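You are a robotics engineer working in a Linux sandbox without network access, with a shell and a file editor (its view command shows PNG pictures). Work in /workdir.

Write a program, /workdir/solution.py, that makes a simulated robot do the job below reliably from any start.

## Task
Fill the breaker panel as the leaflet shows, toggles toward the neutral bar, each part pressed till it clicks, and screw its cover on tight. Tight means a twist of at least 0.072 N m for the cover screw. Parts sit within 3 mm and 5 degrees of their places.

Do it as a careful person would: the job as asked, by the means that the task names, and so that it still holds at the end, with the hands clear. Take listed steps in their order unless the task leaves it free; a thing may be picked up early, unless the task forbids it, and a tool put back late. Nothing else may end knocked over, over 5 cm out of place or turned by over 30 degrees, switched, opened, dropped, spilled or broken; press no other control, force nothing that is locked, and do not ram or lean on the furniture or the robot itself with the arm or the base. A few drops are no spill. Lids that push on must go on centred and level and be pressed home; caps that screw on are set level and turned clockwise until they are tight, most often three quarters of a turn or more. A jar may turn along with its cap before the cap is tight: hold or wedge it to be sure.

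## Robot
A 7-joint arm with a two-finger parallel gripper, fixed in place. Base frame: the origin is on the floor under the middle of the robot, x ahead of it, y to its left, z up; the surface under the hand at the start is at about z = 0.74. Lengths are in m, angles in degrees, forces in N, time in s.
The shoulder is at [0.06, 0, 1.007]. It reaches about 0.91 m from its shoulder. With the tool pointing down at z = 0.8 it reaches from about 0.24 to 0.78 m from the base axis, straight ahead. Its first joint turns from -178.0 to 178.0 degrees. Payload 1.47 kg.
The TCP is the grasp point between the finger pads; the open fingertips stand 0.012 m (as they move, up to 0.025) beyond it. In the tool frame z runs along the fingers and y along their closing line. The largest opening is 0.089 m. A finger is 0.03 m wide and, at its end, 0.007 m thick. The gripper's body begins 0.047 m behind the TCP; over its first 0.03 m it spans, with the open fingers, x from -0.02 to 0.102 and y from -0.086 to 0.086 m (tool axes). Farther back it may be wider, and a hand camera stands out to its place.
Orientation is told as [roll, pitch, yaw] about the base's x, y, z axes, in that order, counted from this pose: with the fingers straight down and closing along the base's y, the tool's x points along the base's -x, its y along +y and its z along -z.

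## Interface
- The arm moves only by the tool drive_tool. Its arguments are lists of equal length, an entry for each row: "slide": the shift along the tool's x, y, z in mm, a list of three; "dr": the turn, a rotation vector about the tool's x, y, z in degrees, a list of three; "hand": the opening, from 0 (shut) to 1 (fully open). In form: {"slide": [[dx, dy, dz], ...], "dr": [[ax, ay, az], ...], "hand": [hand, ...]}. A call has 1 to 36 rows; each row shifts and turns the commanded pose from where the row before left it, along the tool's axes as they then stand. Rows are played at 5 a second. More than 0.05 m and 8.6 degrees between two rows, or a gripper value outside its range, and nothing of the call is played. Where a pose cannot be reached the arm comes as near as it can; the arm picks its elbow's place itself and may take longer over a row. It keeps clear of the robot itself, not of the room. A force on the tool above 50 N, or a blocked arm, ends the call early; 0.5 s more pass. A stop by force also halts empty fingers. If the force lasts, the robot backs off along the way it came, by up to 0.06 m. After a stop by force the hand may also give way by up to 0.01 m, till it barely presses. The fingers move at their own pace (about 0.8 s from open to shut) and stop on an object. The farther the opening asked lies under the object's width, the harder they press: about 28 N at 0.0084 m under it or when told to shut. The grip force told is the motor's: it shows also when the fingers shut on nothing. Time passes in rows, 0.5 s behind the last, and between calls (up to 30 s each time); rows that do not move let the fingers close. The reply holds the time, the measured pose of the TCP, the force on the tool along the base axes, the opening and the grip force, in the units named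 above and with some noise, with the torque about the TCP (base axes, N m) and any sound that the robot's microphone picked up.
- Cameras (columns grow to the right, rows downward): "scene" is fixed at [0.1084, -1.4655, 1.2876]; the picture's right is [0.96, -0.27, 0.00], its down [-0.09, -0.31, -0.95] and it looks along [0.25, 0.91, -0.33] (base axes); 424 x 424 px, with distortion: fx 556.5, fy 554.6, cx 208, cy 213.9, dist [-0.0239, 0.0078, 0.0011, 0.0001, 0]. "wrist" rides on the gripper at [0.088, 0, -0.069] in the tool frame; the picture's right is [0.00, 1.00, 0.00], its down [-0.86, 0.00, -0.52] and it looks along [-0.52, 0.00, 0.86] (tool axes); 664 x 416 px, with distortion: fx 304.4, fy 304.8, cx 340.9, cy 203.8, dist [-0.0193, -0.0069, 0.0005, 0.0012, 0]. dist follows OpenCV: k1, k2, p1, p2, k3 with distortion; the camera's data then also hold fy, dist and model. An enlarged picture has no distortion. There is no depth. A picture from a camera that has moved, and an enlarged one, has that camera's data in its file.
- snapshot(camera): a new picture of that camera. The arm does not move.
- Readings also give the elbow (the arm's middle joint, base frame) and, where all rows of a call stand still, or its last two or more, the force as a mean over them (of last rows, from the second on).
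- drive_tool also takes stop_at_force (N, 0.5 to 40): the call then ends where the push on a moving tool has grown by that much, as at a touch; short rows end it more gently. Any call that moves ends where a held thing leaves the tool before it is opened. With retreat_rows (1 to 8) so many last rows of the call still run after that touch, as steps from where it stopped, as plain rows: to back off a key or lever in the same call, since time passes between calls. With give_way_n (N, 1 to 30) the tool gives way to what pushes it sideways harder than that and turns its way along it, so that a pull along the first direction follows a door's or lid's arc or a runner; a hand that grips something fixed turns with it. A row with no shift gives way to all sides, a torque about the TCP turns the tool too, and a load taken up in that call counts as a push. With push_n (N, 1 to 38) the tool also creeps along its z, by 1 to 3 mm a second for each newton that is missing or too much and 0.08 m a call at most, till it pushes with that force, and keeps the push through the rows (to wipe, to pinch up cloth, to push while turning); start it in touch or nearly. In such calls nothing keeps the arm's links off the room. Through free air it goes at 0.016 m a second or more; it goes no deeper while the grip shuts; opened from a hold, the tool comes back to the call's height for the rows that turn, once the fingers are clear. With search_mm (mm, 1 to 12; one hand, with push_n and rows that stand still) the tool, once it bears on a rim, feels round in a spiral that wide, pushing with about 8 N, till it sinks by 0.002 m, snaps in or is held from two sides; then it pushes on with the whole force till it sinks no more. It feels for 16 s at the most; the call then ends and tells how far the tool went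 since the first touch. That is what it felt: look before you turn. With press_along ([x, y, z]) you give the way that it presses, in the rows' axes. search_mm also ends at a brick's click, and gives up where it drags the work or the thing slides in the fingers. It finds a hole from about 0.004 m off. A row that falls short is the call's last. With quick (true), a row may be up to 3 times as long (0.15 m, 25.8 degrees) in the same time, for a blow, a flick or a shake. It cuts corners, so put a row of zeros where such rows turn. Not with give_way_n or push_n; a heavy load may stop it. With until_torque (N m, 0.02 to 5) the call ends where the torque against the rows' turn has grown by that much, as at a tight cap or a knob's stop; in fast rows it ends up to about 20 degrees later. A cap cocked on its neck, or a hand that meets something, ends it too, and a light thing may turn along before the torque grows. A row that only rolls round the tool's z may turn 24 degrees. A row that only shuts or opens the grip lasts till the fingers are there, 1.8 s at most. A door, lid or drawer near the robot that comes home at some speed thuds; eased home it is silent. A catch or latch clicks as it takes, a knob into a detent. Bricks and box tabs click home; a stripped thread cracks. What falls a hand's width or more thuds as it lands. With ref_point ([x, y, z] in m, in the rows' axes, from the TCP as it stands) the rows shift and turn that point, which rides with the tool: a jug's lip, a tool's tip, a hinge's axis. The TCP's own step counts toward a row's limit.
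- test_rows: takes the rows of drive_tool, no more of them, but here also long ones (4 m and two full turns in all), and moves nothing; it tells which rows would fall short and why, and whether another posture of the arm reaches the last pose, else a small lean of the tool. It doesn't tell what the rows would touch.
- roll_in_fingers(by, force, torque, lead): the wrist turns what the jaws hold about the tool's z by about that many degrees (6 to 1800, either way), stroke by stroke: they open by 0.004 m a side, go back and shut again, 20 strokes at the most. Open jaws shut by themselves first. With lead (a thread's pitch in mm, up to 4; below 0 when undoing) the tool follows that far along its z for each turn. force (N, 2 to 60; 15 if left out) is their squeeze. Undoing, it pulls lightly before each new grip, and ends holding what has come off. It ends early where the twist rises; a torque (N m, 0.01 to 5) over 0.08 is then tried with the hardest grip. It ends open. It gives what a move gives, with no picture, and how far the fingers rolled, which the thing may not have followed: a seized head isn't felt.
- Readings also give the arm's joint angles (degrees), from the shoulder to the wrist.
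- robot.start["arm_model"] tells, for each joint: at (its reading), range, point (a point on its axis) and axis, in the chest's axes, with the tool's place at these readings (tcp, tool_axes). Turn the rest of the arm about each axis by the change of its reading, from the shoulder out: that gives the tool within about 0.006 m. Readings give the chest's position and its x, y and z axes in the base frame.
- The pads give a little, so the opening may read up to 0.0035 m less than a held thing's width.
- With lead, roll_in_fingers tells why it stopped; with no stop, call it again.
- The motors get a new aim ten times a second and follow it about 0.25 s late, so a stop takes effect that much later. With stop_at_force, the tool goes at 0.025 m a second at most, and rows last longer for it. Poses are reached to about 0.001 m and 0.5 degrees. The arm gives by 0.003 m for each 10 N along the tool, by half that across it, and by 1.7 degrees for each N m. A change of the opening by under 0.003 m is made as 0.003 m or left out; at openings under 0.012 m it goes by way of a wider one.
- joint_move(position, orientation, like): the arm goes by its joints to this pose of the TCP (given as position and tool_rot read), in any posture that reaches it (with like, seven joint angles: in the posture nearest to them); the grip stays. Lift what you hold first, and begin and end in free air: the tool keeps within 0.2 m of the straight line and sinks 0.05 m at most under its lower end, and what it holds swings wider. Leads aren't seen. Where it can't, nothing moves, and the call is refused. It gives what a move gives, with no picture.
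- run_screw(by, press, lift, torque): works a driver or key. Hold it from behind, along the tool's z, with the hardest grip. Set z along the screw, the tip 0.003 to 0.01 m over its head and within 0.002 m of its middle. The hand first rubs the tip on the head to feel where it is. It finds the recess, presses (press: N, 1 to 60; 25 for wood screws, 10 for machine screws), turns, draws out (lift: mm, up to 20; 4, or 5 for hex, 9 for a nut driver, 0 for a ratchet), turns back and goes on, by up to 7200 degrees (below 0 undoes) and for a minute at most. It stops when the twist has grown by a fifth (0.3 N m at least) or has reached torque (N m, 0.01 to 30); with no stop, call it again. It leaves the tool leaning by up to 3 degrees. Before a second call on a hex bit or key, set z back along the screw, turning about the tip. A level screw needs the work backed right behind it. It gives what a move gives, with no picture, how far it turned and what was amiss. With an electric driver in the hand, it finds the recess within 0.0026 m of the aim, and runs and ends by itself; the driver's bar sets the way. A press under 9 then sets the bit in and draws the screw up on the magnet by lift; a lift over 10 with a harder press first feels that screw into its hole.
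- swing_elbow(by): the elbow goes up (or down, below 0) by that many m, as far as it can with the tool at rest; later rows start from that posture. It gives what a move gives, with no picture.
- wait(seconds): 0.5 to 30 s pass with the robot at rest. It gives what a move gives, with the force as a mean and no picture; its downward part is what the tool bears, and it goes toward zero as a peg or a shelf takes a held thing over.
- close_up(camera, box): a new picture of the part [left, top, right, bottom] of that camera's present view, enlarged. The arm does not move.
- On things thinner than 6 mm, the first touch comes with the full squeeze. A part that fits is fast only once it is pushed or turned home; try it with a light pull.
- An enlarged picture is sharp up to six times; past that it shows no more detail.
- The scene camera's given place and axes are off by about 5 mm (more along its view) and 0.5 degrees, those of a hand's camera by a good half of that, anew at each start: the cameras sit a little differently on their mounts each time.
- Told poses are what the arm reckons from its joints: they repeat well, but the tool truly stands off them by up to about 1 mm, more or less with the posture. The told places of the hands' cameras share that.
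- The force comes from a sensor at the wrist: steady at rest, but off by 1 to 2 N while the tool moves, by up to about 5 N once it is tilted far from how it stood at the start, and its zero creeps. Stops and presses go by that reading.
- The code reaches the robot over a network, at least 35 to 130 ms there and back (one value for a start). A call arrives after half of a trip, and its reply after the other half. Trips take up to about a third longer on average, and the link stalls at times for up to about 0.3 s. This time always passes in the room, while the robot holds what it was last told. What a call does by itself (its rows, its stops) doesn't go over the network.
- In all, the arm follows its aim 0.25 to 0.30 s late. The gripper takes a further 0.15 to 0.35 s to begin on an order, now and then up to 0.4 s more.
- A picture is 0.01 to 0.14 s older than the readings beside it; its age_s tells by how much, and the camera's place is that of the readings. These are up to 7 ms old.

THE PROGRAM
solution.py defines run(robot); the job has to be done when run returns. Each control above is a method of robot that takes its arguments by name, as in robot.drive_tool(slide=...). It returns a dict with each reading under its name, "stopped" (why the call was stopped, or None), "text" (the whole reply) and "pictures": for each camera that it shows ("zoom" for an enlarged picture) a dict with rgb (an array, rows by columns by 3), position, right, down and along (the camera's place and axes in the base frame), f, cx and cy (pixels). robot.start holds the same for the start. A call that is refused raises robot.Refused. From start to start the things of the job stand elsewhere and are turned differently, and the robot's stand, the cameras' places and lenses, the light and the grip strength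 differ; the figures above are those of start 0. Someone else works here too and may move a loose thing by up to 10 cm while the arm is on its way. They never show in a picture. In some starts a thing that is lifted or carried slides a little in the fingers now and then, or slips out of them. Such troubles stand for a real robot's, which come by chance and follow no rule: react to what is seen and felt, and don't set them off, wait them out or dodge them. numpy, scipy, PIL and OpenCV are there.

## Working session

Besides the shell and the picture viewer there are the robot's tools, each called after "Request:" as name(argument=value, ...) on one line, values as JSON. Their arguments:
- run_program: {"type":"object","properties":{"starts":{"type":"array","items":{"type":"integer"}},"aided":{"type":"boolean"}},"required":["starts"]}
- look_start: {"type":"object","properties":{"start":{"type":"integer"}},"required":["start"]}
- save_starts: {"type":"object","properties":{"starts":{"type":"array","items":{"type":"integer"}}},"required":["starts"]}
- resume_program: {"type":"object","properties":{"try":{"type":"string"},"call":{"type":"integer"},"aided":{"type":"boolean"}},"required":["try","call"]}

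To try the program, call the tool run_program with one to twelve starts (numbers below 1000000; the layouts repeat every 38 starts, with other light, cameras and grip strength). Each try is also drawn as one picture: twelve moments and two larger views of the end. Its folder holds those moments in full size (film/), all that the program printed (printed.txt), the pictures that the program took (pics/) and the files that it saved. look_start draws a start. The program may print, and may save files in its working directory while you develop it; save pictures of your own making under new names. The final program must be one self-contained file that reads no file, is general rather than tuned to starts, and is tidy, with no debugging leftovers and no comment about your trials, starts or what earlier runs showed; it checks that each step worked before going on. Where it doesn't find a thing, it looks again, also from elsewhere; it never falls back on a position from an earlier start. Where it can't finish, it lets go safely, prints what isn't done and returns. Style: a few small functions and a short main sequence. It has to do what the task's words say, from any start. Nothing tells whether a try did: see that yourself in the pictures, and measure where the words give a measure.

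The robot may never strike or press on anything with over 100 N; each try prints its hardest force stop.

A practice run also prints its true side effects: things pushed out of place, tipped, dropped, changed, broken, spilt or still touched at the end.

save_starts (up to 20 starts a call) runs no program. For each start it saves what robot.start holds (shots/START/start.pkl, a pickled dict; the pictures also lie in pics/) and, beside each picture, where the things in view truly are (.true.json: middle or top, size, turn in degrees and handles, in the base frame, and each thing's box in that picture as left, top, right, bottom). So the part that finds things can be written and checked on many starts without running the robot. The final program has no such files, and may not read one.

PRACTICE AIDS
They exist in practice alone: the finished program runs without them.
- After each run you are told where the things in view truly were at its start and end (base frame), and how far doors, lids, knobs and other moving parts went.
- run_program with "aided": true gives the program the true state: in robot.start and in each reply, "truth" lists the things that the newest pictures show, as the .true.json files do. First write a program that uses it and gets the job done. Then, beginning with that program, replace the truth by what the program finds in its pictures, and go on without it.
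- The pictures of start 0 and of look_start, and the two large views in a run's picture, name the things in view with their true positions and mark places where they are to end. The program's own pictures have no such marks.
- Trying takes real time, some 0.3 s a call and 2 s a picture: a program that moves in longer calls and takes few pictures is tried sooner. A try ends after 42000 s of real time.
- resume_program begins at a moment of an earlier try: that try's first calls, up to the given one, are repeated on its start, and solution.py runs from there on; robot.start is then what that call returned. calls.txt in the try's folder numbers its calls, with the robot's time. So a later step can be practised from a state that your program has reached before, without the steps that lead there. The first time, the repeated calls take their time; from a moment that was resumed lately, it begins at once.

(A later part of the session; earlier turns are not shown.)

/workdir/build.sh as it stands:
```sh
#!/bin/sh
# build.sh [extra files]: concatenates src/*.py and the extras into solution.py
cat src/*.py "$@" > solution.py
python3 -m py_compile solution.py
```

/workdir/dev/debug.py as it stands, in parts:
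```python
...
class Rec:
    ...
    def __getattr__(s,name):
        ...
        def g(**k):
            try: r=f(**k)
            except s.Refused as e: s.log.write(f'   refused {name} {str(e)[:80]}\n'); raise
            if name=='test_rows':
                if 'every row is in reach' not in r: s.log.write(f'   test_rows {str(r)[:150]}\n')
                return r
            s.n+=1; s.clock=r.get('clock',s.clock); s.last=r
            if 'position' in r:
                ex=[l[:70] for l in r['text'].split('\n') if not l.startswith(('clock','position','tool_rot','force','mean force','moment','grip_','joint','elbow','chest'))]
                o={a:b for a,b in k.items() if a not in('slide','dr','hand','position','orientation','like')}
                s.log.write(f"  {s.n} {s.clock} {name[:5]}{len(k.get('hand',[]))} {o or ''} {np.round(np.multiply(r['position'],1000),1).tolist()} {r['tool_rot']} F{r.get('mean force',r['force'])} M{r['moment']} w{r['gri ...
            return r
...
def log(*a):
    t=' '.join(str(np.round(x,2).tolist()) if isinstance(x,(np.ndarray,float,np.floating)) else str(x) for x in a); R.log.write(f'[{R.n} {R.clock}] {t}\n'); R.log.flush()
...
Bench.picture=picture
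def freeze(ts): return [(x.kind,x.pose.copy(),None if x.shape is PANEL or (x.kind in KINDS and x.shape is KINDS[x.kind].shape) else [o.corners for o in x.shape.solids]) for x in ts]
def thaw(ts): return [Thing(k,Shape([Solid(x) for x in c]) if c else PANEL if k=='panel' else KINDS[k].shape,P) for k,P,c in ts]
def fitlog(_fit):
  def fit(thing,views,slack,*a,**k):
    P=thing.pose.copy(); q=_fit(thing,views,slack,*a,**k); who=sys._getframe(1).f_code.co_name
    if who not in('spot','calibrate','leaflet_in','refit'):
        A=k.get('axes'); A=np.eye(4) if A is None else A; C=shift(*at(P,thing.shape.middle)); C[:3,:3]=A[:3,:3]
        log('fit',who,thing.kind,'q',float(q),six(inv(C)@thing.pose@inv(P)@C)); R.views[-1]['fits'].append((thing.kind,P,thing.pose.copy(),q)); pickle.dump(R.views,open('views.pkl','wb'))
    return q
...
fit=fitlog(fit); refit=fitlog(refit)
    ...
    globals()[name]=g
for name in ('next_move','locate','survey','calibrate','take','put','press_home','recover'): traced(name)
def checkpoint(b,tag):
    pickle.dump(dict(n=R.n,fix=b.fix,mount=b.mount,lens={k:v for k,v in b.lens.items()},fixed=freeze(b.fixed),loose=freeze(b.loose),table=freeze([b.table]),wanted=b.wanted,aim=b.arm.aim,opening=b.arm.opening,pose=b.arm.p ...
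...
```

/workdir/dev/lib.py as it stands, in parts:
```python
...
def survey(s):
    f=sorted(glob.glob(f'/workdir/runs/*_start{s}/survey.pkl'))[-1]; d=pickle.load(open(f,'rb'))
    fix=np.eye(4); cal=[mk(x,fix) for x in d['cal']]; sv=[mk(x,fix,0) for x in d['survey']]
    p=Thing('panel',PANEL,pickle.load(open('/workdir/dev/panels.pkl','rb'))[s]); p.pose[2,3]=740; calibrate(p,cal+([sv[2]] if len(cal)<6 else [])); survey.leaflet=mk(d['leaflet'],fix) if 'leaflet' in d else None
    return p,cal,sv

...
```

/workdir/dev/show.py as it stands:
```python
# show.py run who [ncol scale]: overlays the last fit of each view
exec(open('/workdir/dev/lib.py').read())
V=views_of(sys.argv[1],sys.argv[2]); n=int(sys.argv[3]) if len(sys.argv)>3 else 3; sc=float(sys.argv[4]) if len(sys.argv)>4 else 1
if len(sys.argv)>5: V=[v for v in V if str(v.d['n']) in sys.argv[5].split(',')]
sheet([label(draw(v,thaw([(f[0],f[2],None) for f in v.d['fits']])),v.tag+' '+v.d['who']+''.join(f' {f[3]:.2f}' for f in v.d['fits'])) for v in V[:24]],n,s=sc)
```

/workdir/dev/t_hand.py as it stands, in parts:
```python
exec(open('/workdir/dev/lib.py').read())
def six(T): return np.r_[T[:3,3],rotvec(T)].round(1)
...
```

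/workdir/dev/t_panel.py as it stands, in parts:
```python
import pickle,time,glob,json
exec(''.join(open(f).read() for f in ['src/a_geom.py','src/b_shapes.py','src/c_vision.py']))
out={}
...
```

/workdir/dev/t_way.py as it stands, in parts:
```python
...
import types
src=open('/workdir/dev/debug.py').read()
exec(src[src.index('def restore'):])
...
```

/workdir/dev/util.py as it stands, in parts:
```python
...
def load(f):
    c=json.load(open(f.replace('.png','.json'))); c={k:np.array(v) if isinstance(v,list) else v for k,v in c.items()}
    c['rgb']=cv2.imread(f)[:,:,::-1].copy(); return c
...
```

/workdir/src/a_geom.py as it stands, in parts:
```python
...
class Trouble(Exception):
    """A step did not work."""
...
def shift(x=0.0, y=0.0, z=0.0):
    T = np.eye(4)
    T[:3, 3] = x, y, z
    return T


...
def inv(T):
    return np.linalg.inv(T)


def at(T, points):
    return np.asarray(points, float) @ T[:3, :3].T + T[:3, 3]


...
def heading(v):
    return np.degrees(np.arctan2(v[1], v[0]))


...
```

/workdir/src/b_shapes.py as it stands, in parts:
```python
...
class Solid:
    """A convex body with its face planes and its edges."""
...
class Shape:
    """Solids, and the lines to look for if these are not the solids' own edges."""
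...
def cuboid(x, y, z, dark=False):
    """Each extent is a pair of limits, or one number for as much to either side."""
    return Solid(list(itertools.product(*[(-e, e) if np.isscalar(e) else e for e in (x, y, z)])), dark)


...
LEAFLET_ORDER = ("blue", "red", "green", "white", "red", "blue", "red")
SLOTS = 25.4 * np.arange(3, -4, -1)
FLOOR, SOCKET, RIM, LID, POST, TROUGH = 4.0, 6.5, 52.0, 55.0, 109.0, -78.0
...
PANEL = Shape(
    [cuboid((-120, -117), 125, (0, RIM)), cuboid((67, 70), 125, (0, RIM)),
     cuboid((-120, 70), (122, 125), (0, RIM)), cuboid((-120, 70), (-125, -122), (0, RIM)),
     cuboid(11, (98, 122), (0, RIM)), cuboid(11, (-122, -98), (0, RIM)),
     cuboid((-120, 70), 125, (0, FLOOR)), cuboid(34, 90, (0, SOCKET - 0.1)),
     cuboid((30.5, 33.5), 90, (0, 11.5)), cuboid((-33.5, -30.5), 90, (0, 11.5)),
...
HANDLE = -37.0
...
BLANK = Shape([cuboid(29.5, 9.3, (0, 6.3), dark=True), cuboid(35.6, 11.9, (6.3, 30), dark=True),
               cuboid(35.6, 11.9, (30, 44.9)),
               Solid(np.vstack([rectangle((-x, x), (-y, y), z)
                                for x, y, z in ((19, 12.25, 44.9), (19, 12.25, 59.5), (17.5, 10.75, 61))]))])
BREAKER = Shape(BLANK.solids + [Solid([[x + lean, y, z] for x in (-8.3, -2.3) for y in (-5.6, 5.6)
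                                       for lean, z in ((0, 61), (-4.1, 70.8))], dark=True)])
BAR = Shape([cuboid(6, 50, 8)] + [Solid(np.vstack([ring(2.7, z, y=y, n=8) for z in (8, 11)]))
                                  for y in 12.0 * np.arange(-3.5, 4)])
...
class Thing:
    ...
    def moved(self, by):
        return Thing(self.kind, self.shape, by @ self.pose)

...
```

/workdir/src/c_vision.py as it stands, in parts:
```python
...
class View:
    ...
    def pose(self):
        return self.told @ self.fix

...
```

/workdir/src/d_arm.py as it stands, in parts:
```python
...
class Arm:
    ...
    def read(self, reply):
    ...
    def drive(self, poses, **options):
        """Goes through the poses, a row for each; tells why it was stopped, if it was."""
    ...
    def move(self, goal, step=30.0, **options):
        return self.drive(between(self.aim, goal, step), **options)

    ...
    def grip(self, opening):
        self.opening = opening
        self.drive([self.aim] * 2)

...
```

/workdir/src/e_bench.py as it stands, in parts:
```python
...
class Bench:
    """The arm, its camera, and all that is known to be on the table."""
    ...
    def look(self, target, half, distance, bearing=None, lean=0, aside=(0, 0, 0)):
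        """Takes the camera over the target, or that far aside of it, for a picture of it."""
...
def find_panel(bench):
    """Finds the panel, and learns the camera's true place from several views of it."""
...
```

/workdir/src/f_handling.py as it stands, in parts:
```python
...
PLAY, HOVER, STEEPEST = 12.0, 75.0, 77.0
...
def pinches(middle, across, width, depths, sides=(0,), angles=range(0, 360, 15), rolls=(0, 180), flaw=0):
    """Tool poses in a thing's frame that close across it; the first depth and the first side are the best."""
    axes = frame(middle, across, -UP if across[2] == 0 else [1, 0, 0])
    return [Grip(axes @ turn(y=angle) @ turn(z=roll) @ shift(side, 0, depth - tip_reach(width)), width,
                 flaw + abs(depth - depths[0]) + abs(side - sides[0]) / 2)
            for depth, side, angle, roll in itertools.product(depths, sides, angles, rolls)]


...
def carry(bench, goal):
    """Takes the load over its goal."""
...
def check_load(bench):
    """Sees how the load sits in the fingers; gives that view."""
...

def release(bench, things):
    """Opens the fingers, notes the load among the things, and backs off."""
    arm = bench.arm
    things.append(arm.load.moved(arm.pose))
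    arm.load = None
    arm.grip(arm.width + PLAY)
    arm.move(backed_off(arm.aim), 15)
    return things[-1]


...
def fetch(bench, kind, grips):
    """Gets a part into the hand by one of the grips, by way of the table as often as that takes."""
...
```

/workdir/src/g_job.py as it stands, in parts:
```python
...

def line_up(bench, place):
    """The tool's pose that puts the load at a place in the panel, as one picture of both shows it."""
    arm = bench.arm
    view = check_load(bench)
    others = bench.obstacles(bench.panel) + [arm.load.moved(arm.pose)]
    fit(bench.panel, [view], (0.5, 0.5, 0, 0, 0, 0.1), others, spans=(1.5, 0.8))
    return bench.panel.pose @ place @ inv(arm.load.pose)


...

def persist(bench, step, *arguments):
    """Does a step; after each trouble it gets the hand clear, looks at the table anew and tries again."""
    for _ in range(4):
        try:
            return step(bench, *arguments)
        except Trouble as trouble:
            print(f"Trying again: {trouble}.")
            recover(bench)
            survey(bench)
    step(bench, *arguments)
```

View /tmp/a.png

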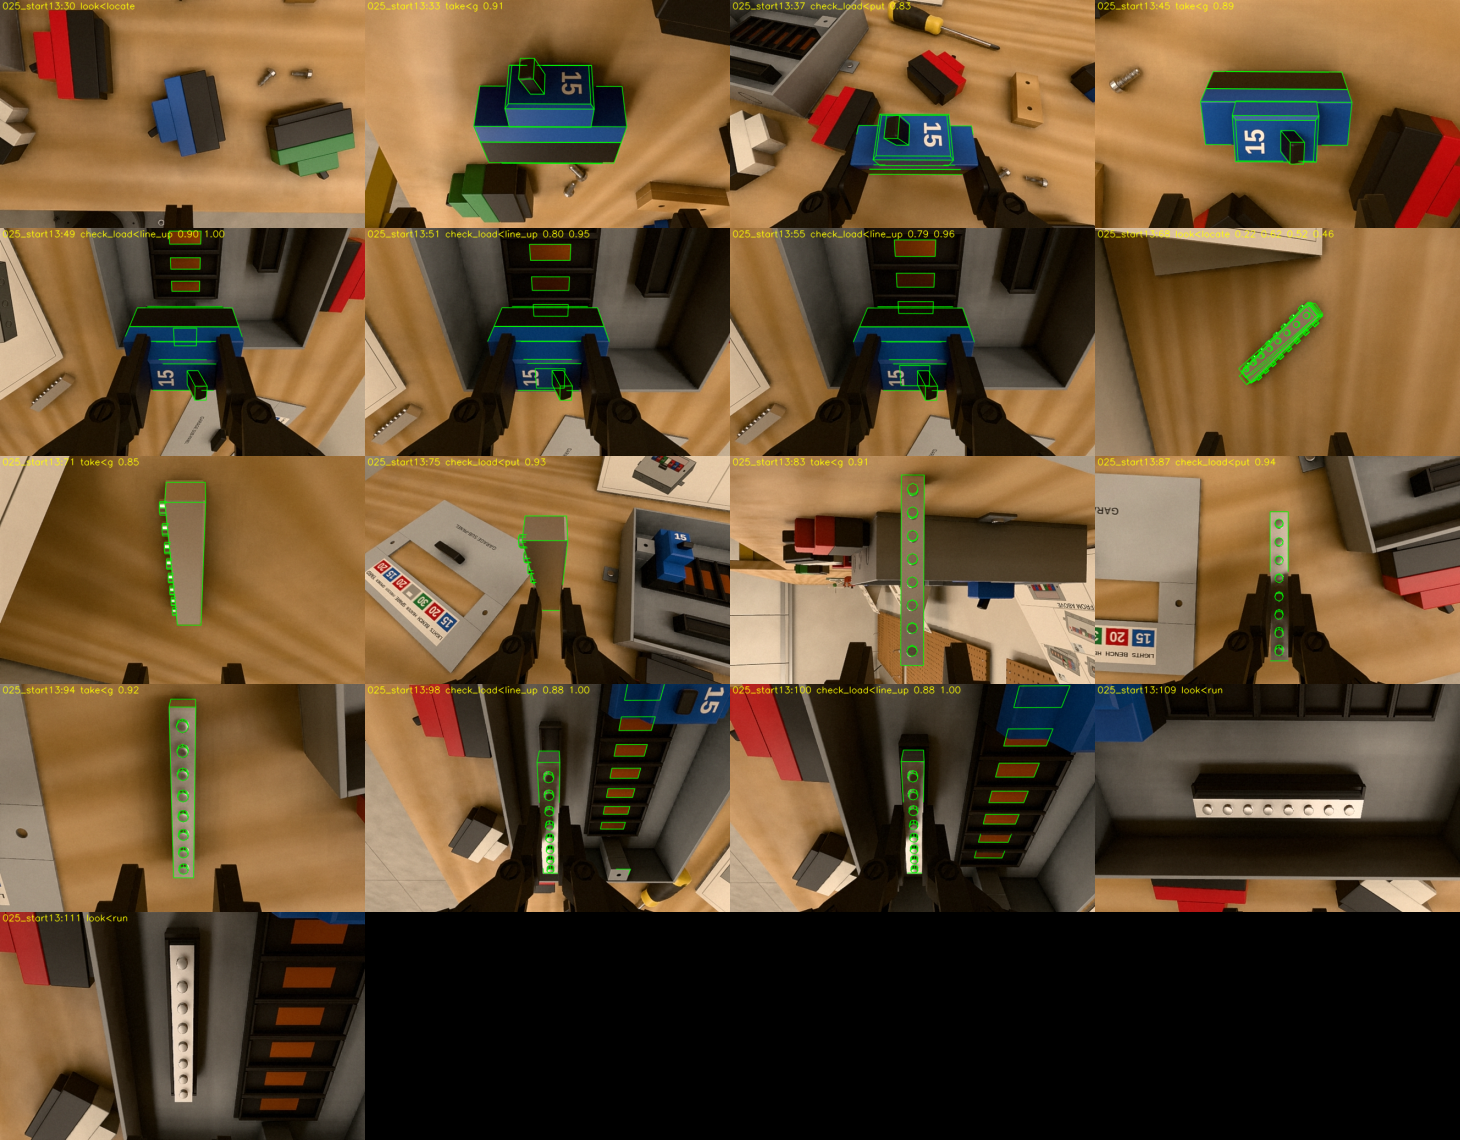

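```bash
cd /workdir; python3 - <<'EOF'
p='src/g_job.py'; s=open(p).read()
old=s[s.index('def line_up('):s.index('def persist(')]
new='''def line_up(bench, place, marks=PANEL):
    """The tool's pose that puts the load at a place in the panel, as one picture of it and the marks shows."""
    arm, seen = bench.arm, Thing("panel", marks, bench.panel.pose)
    view = check_load(bench)
    others = [thing for thing in bench.fixed if marks is PANEL] + [arm.load.moved(arm.pose)]
    if fit(seen, [view], (0.5, 0.5, 0, 0, 0, 0.1), others, spans=(1.5, 0.8)) > 0.5:
        bench.panel.pose = seen.pose
    return bench.panel.pose @ place @ inv(arm.load.pose)


def press(arm, seat):
    """Presses down toward a seat step by step, yielding sideways; tells whether it clicked."""
    arm.drive([shift(z=10) @ seat] * 2 + [shift(z=6) @ seat])
    for _ in range(14):
        stopped = arm.move(shift(*0.3 * arm.force[:2] * (arm.force[2] > 3), -4) @ arm.aim)
        if "snap" in arm.text:
            arm.move(arm.pose)
            return True
        if stopped or (arm.force[2] > 10 and arm.pose[2, 3] > seat[2, 3] + 3.5):
            break
    return False


def press_home(bench, place, aside=0):
    """Lowers the load, that far aside at first, and presses it into its place till it clicks."""
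    arm, kind = bench.arm, bench.arm.load.kind
    beside = shift(0, aside, 14) @ place
    carry(bench, bench.panel.pose @ beside)
    if arm.move(line_up(bench, beside), 5, stop_at_force=5):
        raise Trouble(f"something is in the way of the {kind} part")
    for _ in range(3):
        seat = line_up(bench, place)
        if press(arm, seat):
            bench.wanted.remove(kind)
            release(bench, bench.fixed).pose = bench.panel.pose @ place
            return
        arm.move(shift(z=14) @ seat, 10)
    raise Trouble(f"the {kind} part did not click")


def fit_bar(bench):
    fetch(bench, "bar", pinches([0, 0, 0], [1, 0, 0], 12, [0], angles=[0]))
    press_home(bench, shift(TROUGH, 0, 28))


def fit_breaker(bench, kind, y):
    fetch(bench, kind, pinches([0, 0, 53], [1, 0, 0], 38, [7], [5], angles=[0], rolls=[180]))
    press_home(bench, shift(0, y, SOCKET), aside=-3)


def fit_cover(bench):
    """Lowers the cover over the breakers till it lies on the rim."""
    arm, place = bench.arm, shift(z=RIM)
    fetch(bench, "cover", pinches([HANDLE, 0, 12], [1, 0, 0], 12, [3], angles=[0]))
    carry(bench, bench.panel.pose @ place)
    arm.move(shift(z=22) @ line_up(bench, place, ROW), 4, stop_at_force=5)
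    for _ in range(5):
        seat = line_up(bench, place, ROW)
        arm.drive([shift(z=20) @ seat] * 2)
        arm.move(shift(z=-5) @ seat, 1.5, stop_at_force=8)
        if arm.pose[2, 3] < seat[2, 3] + 5:
            bench.wanted.remove("cover")
            release(bench, bench.fixed, play=6).pose = bench.panel.pose @ place
            return
        arm.move(shift(z=22) @ seat, 4)
    raise Trouble("the cover does not go over the breakers")


'''
s=s.replace(old,new); open(p,'w').write(s)
p='src/f_handling.py'; s=open(p).read()
s=s.replace("def release(bench, things):","def release(bench, things, play=PLAY):").replace("    arm.load = None\n    arm.grip(arm.width + PLAY)","    arm.load = None\n    arm.grip(arm.width + play)")
open(p,'w').write(s)
p='src/b_shapes.py'; s=open(p).read()
s=s.replace("BAR = Shape([cuboid(6, 50, 8)]","""ROW = Shape([Solid(at(shift(0, y, SOCKET), solid.corners)) for colour, y in zip(LEAFLET_ORDER, SLOTS)
             for solid in (BLANK if colour == "white" else BREAKER).solids[1:]])
BAR = Shape([cuboid(6, 50, 8)]""")
open(p,'w').write(s)
p='dev/debug.py'; s=open(p).read()
s=s.replace("None if x.shape is PANEL or","None if x.shape is PANEL or").replace("R.views[-1]['fits'].append((thing.kind,P","R.views[-1]['fits'].append(('row' if thing.shape is ROW else thing.kind,P")
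s=s.replace("'press_home','recover')","'press_home','recover','fit_cover')")
open(p,'w').write(s)
p='dev/lib.py'; s=open(p).read()
s=s.replace("else PANEL if k=='panel' else","else PANEL if k=='panel' else ROW if k=='row' else")
open(p,'w').write(s)
EOF
cat > dev/m1.py <<'EOF'
def run(robot):
    global R; R=robot=Rec(robot)
    b=Bench(robot); find_panel(b); survey(b); checkpoint(b,'survey')
    b.arm.grip(24)
    for s in [t for t in b.loose if t.kind=='screw'][:3]:
        try:
            b.look(s.middle,45,170); b.look(s.middle,45,170,heading(b.arm.pose[:3,0])+90,20)
        except Trouble as e: log(e)
    try:
        persist(b,fit_bar); checkpoint(b,'bar')
        for k,y in list(zip(LEAFLET_ORDER,SLOTS)):
            persist(b,fit_breaker,k,y); checkpoint(b,f'{k}{y:.0f}')
        persist(b,fit_cover); checkpoint(b,'cover')
        b.look(at(b.panel.pose,[-20,0,55]),130,260)
        for y in (POST,-POST): b.look(at(b.panel.pose,[0,y,55]),30,150,lean=10)
    except Trouble as e: print(e); log('END',e)
EOF
./build.sh dev/debug.py dev/m1.py
```

```text
(no output)
```

Request:
run_program(starts=[9,13,15,16,17,18])

```text
start 9: the program ran to its end; ended at 981 s after 493 calls; force stops 0; side effects: none; picture: runs/026_start9/film.png
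truly, at the start (base frame, m): panel cover middle [0.453, 0.23, 0.75], turned -179.0 degrees; fifteen amp breaker middle [0.624, -0.488, 0.752], turned 89.0 degrees; twenty amp breaker middle [0.347, 0.041, 0.752], turned 47.0 degrees; thirty amp breaker middle [0.401, -0.44, 0.752], turned 23.0 degrees; blank filler middle [0.493, -0.224, 0.77], turned -93.0 degrees; twenty amp breaker middle [0.334, -0.432, 0.752], turned 103.0 degrees; fifteen amp breaker middle [0.33, -0.081, 0.752], turned 108.0 degrees; twenty amp breaker middle [0.671, -0.021, 0.752], turned -144.0 degrees; neutral bar middle [0.656, 0.196, 0.746], turned -163.0 degrees; cover screw middle [0.659, -0.231, 0.744], turned -164.0 degrees; cover screw middle [0.352, -0.196, 0.743], turned -169.0 degrees
truly, at the end (base frame, m): panel cover middle [0.51, -0.029, 0.802], turned -90.0 degrees; fifteen amp breaker middle [0.535, -0.081, 0.782], turned -90.0 degrees; twenty amp breaker middle [0.535, 0.021, 0.782], turned -90.0 degrees; thirty amp breaker middle [0.535, -0.005, 0.782], turned -90.0 degrees; blank filler middle [0.535, -0.03, 0.777], turned -90.0 degrees; twenty amp breaker middle [0.535, -0.055, 0.782], turned -90.0 degrees; fifteen amp breaker middle [0.535, 0.046, 0.782], turned -90.0 degrees; twenty amp breaker middle [0.535, -0.106, 0.782], turned -90.0 degrees; cover screw middle [0.352, -0.196, 0.743], turned -169.0 degrees; cross screwdriver middle [0.596, -0.289, 0.755], turned -86.0 degrees; breaker panel leaflet middle [0.843, -0.093, 0.873], turned -94.0 degrees
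Trying again: the bar part has slipped out.
Trying again: the bar part has slipped out.
Trying again: the red part did not click.
Trying again: the green part has slipped out.

start 13: the program ran to its end; ended at 751 s after 366 calls; force stops 0; side effects: none; picture: runs/026_start13/film.png
truly, at the start (base frame, m): panel cover middle [0.11, 0.619, 0.75], turned 117.0 degrees; fifteen amp breaker middle [0.517, 0.081, 0.752], turned -32.0 degrees; twenty amp breaker middle [0.279, 0.324, 0.752], turned 45.0 degrees; thirty amp breaker middle [0.588, -0.028, 0.752], turned 59.0 degrees; blank filler middle [0.38, 0.209, 0.752], turned -172.0 degrees; twenty amp breaker middle [0.619, 0.191, 0.752], turned -171.0 degrees; fifteen amp breaker middle [0.808, 0.06, 0.752], turned 82.0 degrees; twenty amp breaker middle [0.48, 0.192, 0.752], turned -45.0 degrees; neutral bar middle [0.399, 0.722, 0.746], turned 88.0 degrees; cover screw middle [0.628, 0.03, 0.743], turned -172.0 degrees; cover screw middle [0.601, 0.05, 0.743], turned -121.0 degrees
truly, at the end (base frame, m): panel cover middle [0.11, 0.619, 0.75], turned 117.0 degrees; fifteen amp breaker middle [0.381, 0.446, 0.782], turned -45.0 degrees; twenty amp breaker middle [0.399, 0.428, 0.782], turned -45.0 degrees; thirty amp breaker middle [0.417, 0.41, 0.782], turned -45.0 degrees; blank filler middle [0.435, 0.392, 0.777], turned 135.0 degrees; twenty amp breaker middle [0.549, 0.16, 0.776], turned -120.0 degrees; fifteen amp breaker middle [0.471, 0.356, 0.782], turned -45.0 degrees; twenty amp breaker middle [0.453, 0.374, 0.782], turned -45.0 degrees; neutral bar middle [0.38, 0.337, 0.768], turned -45.0 degrees; cover screw middle [0.628, 0.03, 0.743], turned -172.0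 degrees; cover screw middle [0.601, 0.05, 0.743], turned -121.0 degrees; cross screwdriver middle [0.678, 0.277, 0.755], turned -56.0 degrees
Trying again: no bar part is in sight.
Trying again: no bar part is in sight.
Trying again: no clear way for the arm.
no clear way for the arm

start 15: the program ran to its end; ended at 815 s after 411 calls; force stops 0; side effects: none; picture: runs/026_start15/film.png
truly, at the start (base frame, m): panel cover middle [0.436, 0.327, 0.75], turned -22.0 degrees; fifteen amp breaker middle [0.67, 0.052, 0.752], turned -14.0 degrees; twenty amp breaker middle [0.34, -0.42, 0.752], turned 121.0 degrees; thirty amp breaker middle [0.527, -0.334, 0.752], turned -134.0 degrees; blank filler middle [0.548, -0.21, 0.752], turned 146.0 degrees; twenty amp breaker middle [0.352, -0.148, 0.752], turned -159.0 degrees; fifteen amp breaker middle [0.442, -0.18, 0.776], turned 107.0 degrees; twenty amp breaker middle [0.471, -0.522, 0.752], turned 128.0 degrees; neutral bar middle [0.673, 0.188, 0.746], turned 92.0 degrees; cover screw middle [0.408, -0.314, 0.743], turned 122.0 degrees; cover screw middle [0.434, -0.375, 0.743], turned 164.0 degrees; cross screwdriver middle [0.652, -0.284, 0.755], turned -98.0 degrees; breaker panel leaflet middle [0.84, -0.057, 0.873], turned -93.0 degrees
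truly, at the end (base frame, m): panel cover middle [0.51, -0.029, 0.802], turned -90.0 degrees; fifteen amp breaker middle [0.535, -0.081, 0.782], turned -90.0 degrees; twenty amp breaker middle [0.535, -0.055, 0.782], turned -90.0 degrees; thirty amp breaker middle [0.535, -0.005, 0.782], turned -90.0 degrees; blank filler middle [0.535, -0.03, 0.777], turned 90.0 degrees; twenty amp breaker middle [0.535, 0.021, 0.782], turned -90.0 degrees; fifteen amp breaker middle [0.535, 0.046, 0.782], turned -90.0 degrees; twenty amp breaker middle [0.535, -0.106, 0.782], turned -90.0 degrees; cover screw middle [0.408, -0.314, 0.743], turned 122.0 degrees; cover screw middle [0.434, -0.375, 0.743], turned 164.0 degrees; cross screwdriver middle [0.652, -0.284, 0.755], turned -98.0 degrees; breaker panel leaflet middle [0.84, -0.057, 0.873], turned -93.0 degrees
Trying again: the red part has slipped out.

start 16: the program ran to its end; ended at 992 s after 504 calls; force stops 0; side effects: none; picture: runs/026_start16/film.png
truly, at the start (base frame, m): panel cover middle [0.128, 0.582, 0.75], turned -114.0 degrees; fifteen amp breaker middle [0.567, 0.041, 0.752], turned -56.0 degrees; twenty amp breaker middle [0.72, -0.006, 0.752], turned 15.0 degrees; thirty amp breaker middle [0.613, 0.179, 0.752], turned -68.0 degrees; blank filler middle [0.576, 0.397, 0.752], turned -134.0 degrees; twenty amp breaker middle [0.622, -0.096, 0.752], turned -34.0 degrees; fifteen amp breaker middle [0.366, 0.172, 0.752], turned -135.0 degrees; twenty amp breaker middle [0.452, 0.083, 0.752], turned -70.0 degrees; neutral bar middle [0.274, 0.715, 0.746], turned 137.0 degrees; cover screw middle [0.526, 0.141, 0.743], turned -99.0 degrees; cover screw middle [0.655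, 0.049, 0.743], turned -157.0 degrees; cross screwdriver middle [0.711, 0.238, 0.755], turned -38.0 degrees; breaker panel leaflet middle [0.565, 0.651, 0.873], turned -53.0 degrees
truly, at the end (base frame, m): panel cover middle [0.418, 0.375, 0.802], turned -45.0 degrees; fifteen amp breaker middle [0.471, 0.356, 0.782], turned -45.0 degrees; twenty amp breaker middle [0.489, 0.338, 0.782], turned -45.0 degrees; thirty amp breaker middle [0.417, 0.41, 0.782], turned -45.0 degrees; blank filler middle [0.435, 0.392, 0.777], turned 135.0 degrees; twenty amp breaker middle [0.453, 0.374, 0.782], turned -45.0 degrees; fifteen amp breaker middle [0.381, 0.446, 0.782], turned -45.0 degrees; twenty amp breaker middle [0.399, 0.428, 0.782], turned -45.0 degrees; cover screw middle [0.526, 0.141, 0.743], turned -99.0 degrees; cover screw middle [0.655, 0.049, 0.743], turned -157.0 degrees; cross screwdriver middle [0.711, 0.238, 0.755], turned -38.0 degrees; breaker panel leaflet middle [0.565, 0.651, 0.873], turned -53.0 degrees
Trying again: the bar part is not where it was.
Trying again: the blue part has slipped out.
Trying again: the fingers missed the green part.
Trying again: the green part has slipped out.
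Trying again: the blue part has slipped out.

start 17: the program ran to its end; ended at 989 s after 478 calls; force stops 0; side effects: none; picture: runs/026_start17/film.png
truly, at the start (base frame, m): panel cover middle [0.533, 0.283, 0.75], turned -4.0 degrees; fifteen amp breaker middle [0.349, -0.321, 0.752], turned -91.0 degrees; twenty amp breaker middle [0.341, -0.11, 0.752], turned -64.0 degrees; thirty amp breaker middle [0.481, -0.547, 0.752], turned 99.0 degrees; blank filler middle [0.352, -0.556, 0.752], turned 159.0 degrees; twenty amp breaker middle [0.695, -0.434, 0.752], turned 102.0 degrees; fifteen amp breaker middle [0.335, -0.218, 0.752], turned -162.0 degrees; twenty amp breaker middle [0.487, -0.303, 0.752], turned 2.0 degrees; neutral bar middle [0.672, -0.059, 0.746], turned 133.0 degrees; cover screw middle [0.484, -0.4, 0.743], turned -108.0 degrees; cover screw middle [0.327, -0.399, 0.744], turned -157.0 degrees
truly, at the end (base frame, m): panel cover middle [0.511, -0.08, 0.802], turned -90.0 degrees; fifteen amp breaker middle [0.535, -0.131, 0.782], turned -90.0 degrees; twenty amp breaker middle [0.535, -0.029, 0.782], turned -90.0 degrees; thirty amp breaker middle [0.535, -0.055, 0.782], turned -90.0 degrees; blank filler middle [0.535, -0.08, 0.777], turned 90.0 degrees; twenty amp breaker middle [0.535, -0.156, 0.782], turned -90.0 degrees; fifteen amp breaker middle [0.535, -0.004, 0.782], turned -90.0 degrees; twenty amp breaker middle [0.535, -0.105, 0.782], turned -90.0 degrees; cover screw middle [0.484, -0.4, 0.743], turned -108.0 degrees; cover screw middle [0.327, -0.4, 0.743], turned -104.0 degrees; cross screwdriver middle [0.588, -0.331, 0.755], turned -73.0 degrees; breaker panel leaflet middle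 [0.84, -0.012, 0.873], turned -87.0 degrees
Trying again: the bar part has slipped out.
Trying again: the fingers missed the bar part.
Trying again: the red part has slipped out.
Trying again: the red part has slipped out.

start 18: the program ran to its end; ended at 781 s after 393 calls; force stops 0; side effects: none; picture: runs/026_start18/film.png
truly, at the start (base frame, m): panel cover middle [0.392, 0.247, 0.75], turned -101.0 degrees; fifteen amp breaker middle [0.607, -0.169, 0.752], turned -50.0 degrees; twenty amp breaker middle [0.294, -0.029, 0.752], turned 86.0 degrees; thirty amp breaker middle [0.298, -0.168, 0.752], turned 61.0 degrees; blank filler middle [0.288, -0.562, 0.752], turned 28.0 degrees; twenty amp breaker middle [0.611, -0.551, 0.752], turned -25.0 degrees; fifteen amp breaker middle [0.296, -0.439, 0.752], turned -5.0 degrees; twenty amp breaker middle [0.333, -0.299, 0.752], turned 101.0 degrees; neutral bar middle [0.594, 0.1, 0.746], turned 36.0 degrees; cover screw middle [0.339, -0.372, 0.743], turned -176.0 degrees; cover screw middle [0.395, -0.245, 0.743], turned 157.0 degrees; cross screwdriver middle [0.539, -0.351, 0.755], turned -67.0 degrees; breaker panel leaflet middle [0.781, -0.09, 0.873], turned -91.0 degrees
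truly, at the end (base frame, m): panel cover middle [0.46, -0.08, 0.802], turned -90.0 degrees; fifteen amp breaker middle [0.485, -0.131, 0.782], turned -90.0 degrees; twenty amp breaker middle [0.485, -0.029, 0.782], turned -90.0 degrees; thirty amp breaker middle [0.485, -0.055, 0.782], turned -90.0 degrees; blank filler middle [0.485, -0.08, 0.777], turned 90.0 degrees; twenty amp breaker middle [0.485, -0.156, 0.782], turned -90.0 degrees; fifteen amp breaker middle [0.485, -0.004, 0.782], turned -90.0 degrees; twenty amp breaker middle [0.485, -0.105, 0.782], turned -90.0 degrees; cover screw middle [0.339, -0.372, 0.743], turned -176.0 degrees; cover screw middle [0.395, -0.245, 0.743], turned 157.0 degrees; cross screwdriver middle [0.539, -0.351, 0.755], turned -67.0 degrees; breaker panel leaflet middle [0.781, -0.09, 0.873], turned -91.0 degrees
Trying again: the arm did not get there: None.
```

```bash
cd /workdir; cat > dev/tr.sh <<'EOF'
#!/bin/sh
# tr.sh run [lines before]: the troubles of a run with the lines before them
for f in runs/$1*/log.txt; do echo "== $f"; grep -B${2:-3} -E "TROUBLE|left the tool|END" $f | grep -v CHECKP | sed -E 's/ M\[[^]]*\]//; s/stop_at_force/saf/' | cut -c1-${3:-170}; done
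EOF
chmod +x dev/tr.sh; dev/tr.sh 026 3; grep -c "glide False" runs/026*/log.txt; grep -h "test_rows" runs/026*/log.txt | cut -c1-150 | sort | uniq -c | sort -rn | head -5
```

```text
== runs/026_start13/log.txt
  32 61.7 joint0  [626.8, 28.2, 836.2] [0.1, -1.8, -46.6] F[0.1, -0.1, 0.2] w24.0 
  34 63.3 joint0  [672.3, -17.1, 819.9] [0.2, 18.1, -46.5] F[-0.1, -0.1, 0.2] w24.0 
  36 69.8 joint0  [653.2, 47.4, 836.1] [0.4, -1.7, 43.8] F[0.2, -0.2, 0.0] w24.0 
[37 69.8] locate TROUBLE no bar part is in sight
--
  49 88.7 joint0  [561.2, -2.2, 1076.2] [0.1, 18.4, -135.0] F[-0.1, -0.1, 0.0] w0.0 
  51 91.4 joint0  [717.4, 151.2, 1076.1] [0.2, 18.0, -135.1] F[0.0, -0.2, -0.1] w0.0 
[52 91.4] survey [('cover', 110, 620), ('blue', 518, 80), ('red', 481, 190), ('green', 588, -29), ('white', 381, 209), ('red', 619, 190), ('blue', 808, 60), ('red', 280, 
[52 91.4] locate TROUBLE no bar part is in sight
--
  337 743.0 drive6  [504.7, 83.2, 797.9] [0.3, 74.8, -119.6] F[0.0, 0.2, -0.6] w83.5 
[337 743.0] next_move red [550.0, 160.0, 775.0] w 38 flaw 0.0 slant 0.0 cpu 0.01
  338 744.6 drive2  [505.0, 83.0, 797.7] [0.3, 74.8, -119.7] F[0.0, 0.08, -0.69] w49.7 
[338 744.6] take TROUBLE no clear way for the arm
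  339 746.6 drive2  [505.0, 83.0, 797.7] [0.2, 74.8, -119.7] F[-0.01, 0.07, -0.67] w61.7 
  340 749.0 drive8  [469.0, 19.9, 817.1] [0.2, 74.7, -119.8] F[-0.1, 0.1, -0.6] w61.7 
  341 750.8 drive2  [469.0, 20.1, 817.1] [0.2, 74.8, -119.8] F[0.02, 0.11, -0.63] w0.0 
[341 750.8] survey TROUBLE no clear way for the arm
[341 750.8] END no clear way for the arm
== runs/026_start15/log.txt
[129 269.7] fit take red q 0.85 [0.5, 1.1, 0.0, 0.0, 0.0, 0.1]
  130 274.7 drive15 {'saf': 5} [405.2, -239.1, 810.4] [-0.1, 0.1, 0.2] F[-0.1, -0.3, -0.1] w49.6 
  131 276.6 drive2  [405.0, -239.0, 810.1] [-0.1, 0.1, 0.3] F[-0.19, -0.67, -0.01] w38.0 
  132 278.4 drive31  [405.8, -239.1, 873.3] [-0.2, -0.1, 0.3] F[-0.4, -0.8, 0.1] w27.2 ['stopped in row 5: the held thing left the tool; the commanded pose is ']
[132 278.4] press_home TROUBLE the red part has slipped out
== runs/026_start16/log.txt
  40 78.4 drive2  [310.4, 674.6, 909.4] [17.9, 1.9, 27.2] F[-0.36, -1.11, -0.24] w24.0 
  41 80.3 joint0  [310.0, 680.1, 839.4] [0.1, 30.0, -43.2] F[-0.9, -2.0, -0.3] w24.0 
[42 80.3] fit take bar q 0.53 [1.0, 3.2, 0.0, 0.0, 0.0, 0.0]
[42 80.3] take TROUBLE the bar part is not where it was
--
[105 210.4] fit take blue q 0.87 [-0.0, -0.6, 0.0, 0.0, -0.0, -0.1]
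  106 215.3 drive15 {'saf': 5} [367.6, 173.5, 770.0] [-0.1, -15.1, -134.6] F[-0.1, -0.8, 0.5] w83.7 
  107 217.3 drive2  [367.8, 173.6, 770.3] [-0.2, -15.0, -134.6] F[-0.12, -0.78, 0.62] w72.1 
  108 220.9 drive25  [367.7, 173.6, 809.1] [0.5, -5.9, -142.4] F[-0.1, -0.6, 0.1] w1.9 ['stopped in row 7: the held thing left the tool; the commanded pose is ']
[108 220.9] put TROUBLE the blue part has slipped out
--
[191 396.6] fit take green q 0.86 [0.2, 0.2, 0.0, 0.0, -0.0, 0.1]
  192 401.8 drive15 {'saf': 5} [616.1, 169.8, 765.3] [0.1, -30.1, -67.9] F[0.3, 0.5, 0.6] w84.5 
  193 404.4 drive2  [616.9, 170.6, 768.5] [0.1, -29.8, -67.8] F[-1.38, 0.76, 5.86] w0.0 
[193 404.4] take TROUBLE the fingers missed the green part
--
[213 436.8] fit take green q 0.88 [-0.0, -0.2, 0.0, -0.0, -0.0, -0.6]
  214 441.9 drive16 {'saf': 5} [575.2, 231.2, 769.7] [-0.1, -14.8, -62.2] F[0.4, 0.2, 0.4] w84.5 
  215 443.9 drive2  [575.2, 231.2, 769.9] [-0.1, -14.8, -62.2] F[0.37, 0.27, 0.48] w72.1 
  216 448.0 drive21  [574.8, 232.7, 809.9] [0.3, 63.2, -111.8] F[-0.3, -0.7, -1.0] w52.9 ['stopped in row 18: the held thing left the tool; the commanded pose is']
[216 448.0] put TROUBLE the green part has slipped out
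--
[371 779.5] fit take blue q 0.79 [0.2, 0.0, 0.0, 0.0, 0.0, -0.0]
  372 784.3 drive15 {'saf': 5} [545.8, 37.6, 810.3] [0.0, 0.0, 29.8] F[0.0, -0.4, 0.3] w49.7 
  373 785.9 drive2  [545.7, 37.6, 810.2] [0.0, 0.0, 29.8] F[-0.05, -0.34, 0.25] w38.1 
  374 790.0 drive34  [545.9, 37.0, 910.7] [0.1, 0.1, 80.0] F[0.1, -0.5, 0.0] w0.0 ['heard: thud', 'stopped in row 16: the held thing left the tool; the commanded pose is'
[374 790.0] press_home TROUBLE the blue part has slipped out
== runs/026_start17/log.txt
[42 88.9] fit take bar q 0.92 [0.1, -0.3, 0.0, 0.0, -0.0, -0.0]
  43 94.4 drive16 {'saf': 5} [667.0, -53.2, 771.0] [0.2, -15.0, -47.1] F[0.2, 0.2, 0.4] w28.1 
  44 95.9 drive2  [667.1, -53.2, 771.2] [0.2, -15.1, -47.1] F[0.34, 0.18, 0.42] w16.0 
  45 99.0 drive36  [666.9, -53.0, 841.2] [0.2, -15.0, -46.8] F[0.3, 0.2, 0.2] w0.0 ['stopped in row 6: the held thing left the tool; the commanded pose is ']
[45 99.0] put TROUBLE the bar part has slipped out
--
[65 146.2] fit take bar q 0.92 [-0.1, 0.0, 0.0, 0.0, -0.0, -0.0]
  66 151.3 drive15 {'saf': 5} [669.1, -55.8, 771.1] [0.1, -14.9, -42.2] F[0.3, -0.1, 0.4] w28.1 
  67 152.8 drive2  [668.2, -55.5, 771.3] [0.1, -15.0, -42.2] F[0.28, -0.15, 0.47] w0.0 
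[67 152.8] take TROUBLE the fingers missed the bar part
--
   test_rows {'stopped': None, 'text': 'would fall short: row 17, 18, 19, 20, 21, 22, 23, 24, 25, 26, 27 (row 17: joint 2, 7 at its end (1 is at the shoulder); sho
   test_rows {'stopped': None, 'text': 'would fall short: row 14, 15, 16, 17, 18, 19, 20, 21 (row 14: joint 7 at its end (1 is at the shoulder); short by 0.014 m a
   test_rows {'stopped': None, 'text': 'would fall short: row 18, 19, 20, 21, 22, 23, 24, 25, 26, 27 (row 18: joint 7 at its end (1 is at the shoulder); short by 0
  179 422.1 drive36  [424.2, 123.3, 910.4] [0.1, 0.0, -30.1] F[0.1, -0.2, -0.3] w0.0 ['stopped in row 8: the held thing left the tool; the commanded pose is ']
[179 422.1] press_home TROUBLE the red part has slipped out
--
   test_rows {'stopped': None, 'text': 'would fall short: row 17, 18, 19, 20, 21, 22, 23, 24, 25, 26, 27 (row 17: joint 2, 7 at its end (1 is at the shoulder); sho
   test_rows {'stopped': None, 'text': 'would fall short: row 13, 14, 15, 16, 17, 18, 19, 20, 21 (row 13: joint 7 at its end (1 is at the shoulder); short by 0.003
   test_rows {'stopped': None, 'text': 'would fall short: row 18, 19, 20, 21, 22, 23, 24, 25, 26, 27 (row 18: joint 7 at its end (1 is at the shoulder); short by 0
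  200 473.3 drive36  [426.8, 123.6, 910.8] [0.0, 0.1, -158.9] F[-0.1, 0.2, -0.6] w17.3 ['heard: thud', 'stopped in row 26: the held thing left the tool; the commanded pos
[200 473.3] press_home TROUBLE the red part has slipped out
== runs/026_start18/log.txt
  271 595.5 drive5  [489.8, 173.1, 955.0] [0.4, 60.4, 150.2] F[-0.3, -0.2, 0.3] w49.6 
   refused joint_move it found no way there; nothing moved
  272 600.7 drive24  [-33.7, 376.4, 1219.5] [-5.8, -0.6, 164.8] F[-0.4, 0.0, -0.3] w49.6 ['out of reach, approached as far as the arm can: row 22 (row 22: the ar']
[272 600.7] take TROUBLE the arm did not get there: None
== runs/026_start9/log.txt
[42 84.6] fit take bar q 0.93 [0.1, -0.4, 0.0, -0.0, -0.0, 0.1]
  43 89.9 drive16 {'saf': 5} [643.1, 191.6, 772.0] [-0.2, 29.9, -163.4] F[0.3, 0.3, 0.3] w28.1 
  44 91.5 drive2  [642.4, 190.7, 771.7] [-0.2, 29.9, -163.4] F[0.17, -0.18, 0.09] w15.9 
  45 97.9 drive31  [497.1, 325.0, 831.6] [0.0, -25.5, 93.8] F[-0.1, 0.0, -0.5] w0.0 ['stopped in row 21: the held thing left the tool; the commanded pose is']
[45 97.9] put TROUBLE the bar part has slipped out
--
[77 170.8] fit take bar q 0.94 [0.0, -1.1, 0.0, 0.0, 0.0, 2.3]
  78 175.9 drive15 {'saf': 5} [430.7, 394.2, 804.7] [0.2, -59.9, 92.3] F[-0.2, 0.0, 0.4] w24.0 
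  79 177.3 drive2  [430.9, 394.3, 805.0] [0.2, -59.9, 92.3] F[-0.27, 0.16, 0.51] w11.9 
  80 181.8 drive30  [430.1, 394.9, 845.0] [0.1, -7.4, 178.2] F[-0.1, -0.3, 0.3] w0.0 ['stopped in row 19: the held thing left the tool; the commanded pose is']
[80 181.8] put TROUBLE the bar part has slipped out
--
  216 469.4 drive1  [535.2, 15.9, 826.6] [0.0, -0.6, 89.9] F[-3.0, -0.4, 4.0] w38.1 
  217 470.3 drive1  [534.9, 15.8, 826.4] [-0.3, -0.6, 89.9] F[-5.9, -1.4, 11.5] w38.1 
  218 471.5 drive2  [535.2, 15.6, 835.6] [0.0, -0.5, 89.9] F[-0.2, -0.1, -1.3] w38.1 
[218 471.5] press_home TROUBLE the red part did not click
--
[272 585.3] fit take green q 0.88 [0.0, 1.2, 0.0, 0.0, 0.0, -0.1]
  273 590.5 drive15 {'saf': 5} [426.0, -316.6, 810.1] [0.0, 0.2, -30.2] F[-0.4, 0.1, 0.2] w49.7 
  274 592.5 drive2  [425.9, -316.5, 810.1] [0.1, 0.2, -30.2] F[-0.38, 0.17, 0.32] w38.1 
  275 598.1 drive36  [425.6, -316.1, 909.6] [0.0, 0.0, 81.8] F[-0.7, 0.7, 0.3] w27.3 ['heard: thud', 'stopped in row 24: the held thing left the tool; the commanded pose 
[275 598.1] press_home TROUBLE the green part has slipped out
runs/026_start13/log.txt:0
runs/026_start15/log.txt:0
runs/026_start16/log.txt:0
runs/026_start17/log.txt:0
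runs/026_start18/log.txt:0
runs/026_start9/log.txt:0
      2    test_rows {'stopped': None, 'text': 'would fall short: row 18, 19, 20, 21, 22, 23, 24, 25, 26, 27 (row 18: joint 7 at its end (1 is at the shoulder
      2    test_rows {'stopped': None, 'text': 'would fall short: row 17, 18, 19, 20, 21, 22, 23, 24, 25, 26, 27 (row 17: joint 2, 7 at its end (1 is at the s
      2    test_rows {'stopped': None, 'text': 'would fall short: row 14, 15, 16, 17, 18, 19, 20, 21 (row 14: joint 7 at its end (1 is at the shoulder); short
      2    test_rows {'stopped': None, 'text': 'would fall short: row 13, 14, 15, 16, 17, 18, 19, 20, 21 (row 13: joint 7 at its end (1 is at the shoulder); s
      2    test_rows {'stopped': None, 'text': 'would fall short: row 10, 11, 12, 13, 14, 15, 16, 17, 18, 19, 20, 21, 22, 23, 24, 25, 26, 27, 28, 29, 30 (row 
```

```bash
cd /workdir; sed -i "s/s.log.write(f'   test_rows {str(r)\[:150\]}/s.log.write(f'   test_rows {r[\"text\"][18:30]} {r[\"text\"].split(\"(\")[1][:32]}/" dev/debug.py; grep -n test_rows dev/debug.py | cut -c1-200; awk '/^\[19[0-9] /,/^\[218 471.5\] press/' runs/026_start9/log.txt | sed -E 's/ M\[[^]]*\]//' | cut -c1-150 | head -50; python3 dev/show.py '026_start9' '' 3 0.7 $(python3 -c "print(','.join(map(str,range(196,219))))"); cp /tmp/a.png /tmp/b.png; python3 dev/show.py '026_start13' survey 3 0.7
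```

```text
11:            if name=='test_rows':
12:                if 'every row is in reach' not in r: s.log.write(f'   test_rows {r["text"][18:30]} {r["text"].split("(")[1][:32]}\n')
[190 422.1] glide True cpu 0.11
[191 422.1] fit check_load red q 0.84 [0.4, 0.6, 0.4, -0.0, 0.1, 0.0]
  192 425.1 drive7 {'stop_at_force': 5} [423.6, 408.5, 774.8] [0.1, 59.8, -119.7] F[-0.3, 0.2, -1.0] w72.1 
  193 428.4 drive14 {'stop_at_force': 2.5} [423.3, 408.2, 765.1] [0.2, 59.8, -119.6] F[-0.4, 0.1, 0.3] w72.1 ['stopped in row 13: the force on the too
  194 429.8 drive2  [423.3, 408.2, 765.1] [0.2, 59.8, -119.6] F[-0.28, 0.12, 0.15] w83.7 
  195 431.4 drive5  [390.5, 351.9, 802.4] [0.3, 59.7, -119.6] F[-0.3, 0.0, 0.0] w83.7 
[195 431.4] next_move red [430.0, 420.0, 775.0] w 38 flaw 0.0 slant 0.0 cpu 0.01
  196 433.1 drive2  [390.6, 352.1, 802.3] [0.3, 59.7, -119.6] F[-0.3, 0.06, -0.09] w49.7 
  197 437.4 joint0  [428.0, 415.2, 884.8] [0.1, 0.2, 59.8] F[-0.3, -0.2, 0.2] w49.7 
[198 437.4] fit take red q 0.9 [0.3, -0.3, 0.0, 0.0, 0.0, 0.0]
  199 442.5 drive15 {'stop_at_force': 5} [428.3, 415.4, 810.0] [0.1, 0.2, 59.8] F[-0.1, 0.0, 0.1] w49.7 
  200 444.7 drive2  [428.3, 415.4, 810.2] [0.1, 0.2, 59.8] F[-0.12, -0.11, 0.25] w38.1 
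  201 451.2 drive27  [535.8, 12.7, 910.0] [0.1, 0.2, 89.9] F[-0.2, 0.3, -0.8] w38.1 
[201 451.2] glide True cpu 0.42
[202 451.2] fit check_load red q 0.96 [0.9, -0.5, 6.2, -0.0, 0.8, 0.0]
[202 451.2] fit line_up panel q 1.0 [0.2, 0.1, 0.0, 0.0, 0.0, 0.0]
  203 456.1 drive15 {'stop_at_force': 5} [535.8, 13.0, 836.3] [0.0, -0.9, 89.9] F[-0.3, 0.0, -0.8] w38.1 
[204 456.1] fit check_load red q 0.83 [-0.0, 0.4, -0.2, -0.0, -0.2, -0.0]
[204 456.1] fit line_up panel q 0.97 [-0.2, -0.2, 0.0, 0.0, 0.0, 0.0]
  205 458.4 drive3  [535.8, 16.3, 828.5] [0.1, -0.9, 89.9] F[0.1, -0.1, -0.8] w38.1 
  206 459.3 drive1  [536.1, 16.3, 827.2] [0.0, -0.9, 89.8] F[-3.8, 0.2, 5.8] w38.1 
  207 460.1 drive1  [535.6, 16.4, 826.9] [-0.3, -0.7, 89.9] F[-5.5, -0.3, 11.8] w38.1 
  208 461.1 drive2  [535.7, 15.9, 835.7] [0.0, -0.5, 89.9] F[0.1, 0.0, -1.0] w38.1 
[209 461.1] fit check_load red q 0.81 [-0.1, -0.0, -0.3, 0.0, -0.0, 0.0]
[209 461.1] fit line_up panel q 0.9 [-0.1, 0.2, 0.0, 0.0, 0.0, 0.0]
  210 463.3 drive3  [536.0, 15.8, 827.6] [0.0, -0.5, 89.8] F[-0.5, 0.0, -0.8] w38.1 
  211 464.1 drive1  [535.6, 16.0, 826.7] [-0.1, -0.5, 89.8] F[-3.1, -0.5, 4.3] w38.1 
  212 464.9 drive1  [535.4, 15.7, 826.5] [-0.3, -0.7, 89.9] F[-6.4, -1.1, 12.8] w38.1 
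  213 466.0 drive2  [535.2, 16.4, 835.7] [0.0, -0.5, 89.9] F[-0.1, -0.4, -1.2] w38.1 
[214 466.0] fit check_load red q 0.8 [-0.1, -0.5, 0.3, 0.0, -0.2, 0.0]
[214 466.0] fit line_up panel q 0.95 [-0.0, -0.1, 0.0, 0.0, 0.0, -0.0]
  215 468.6 drive3  [535.2, 15.5, 827.7] [0.0, -0.5, 89.8] F[-0.1, -0.2, -0.9] w38.1 
  216 469.4 drive1  [535.2, 15.9, 826.6] [0.0, -0.6, 89.9] F[-3.0, -0.4, 4.0] w38.1 
  217 470.3 drive1  [534.9, 15.8, 826.4] [-0.3, -0.6, 89.9] F[-5.9, -1.4, 11.5] w38.1 
  218 471.5 drive2  [535.2, 15.6, 835.6] [0.0, -0.5, 89.9] F[-0.2, -0.1, -1.3] w38.1 
[218 471.5] press_home TROUBLE the red part did not click
```

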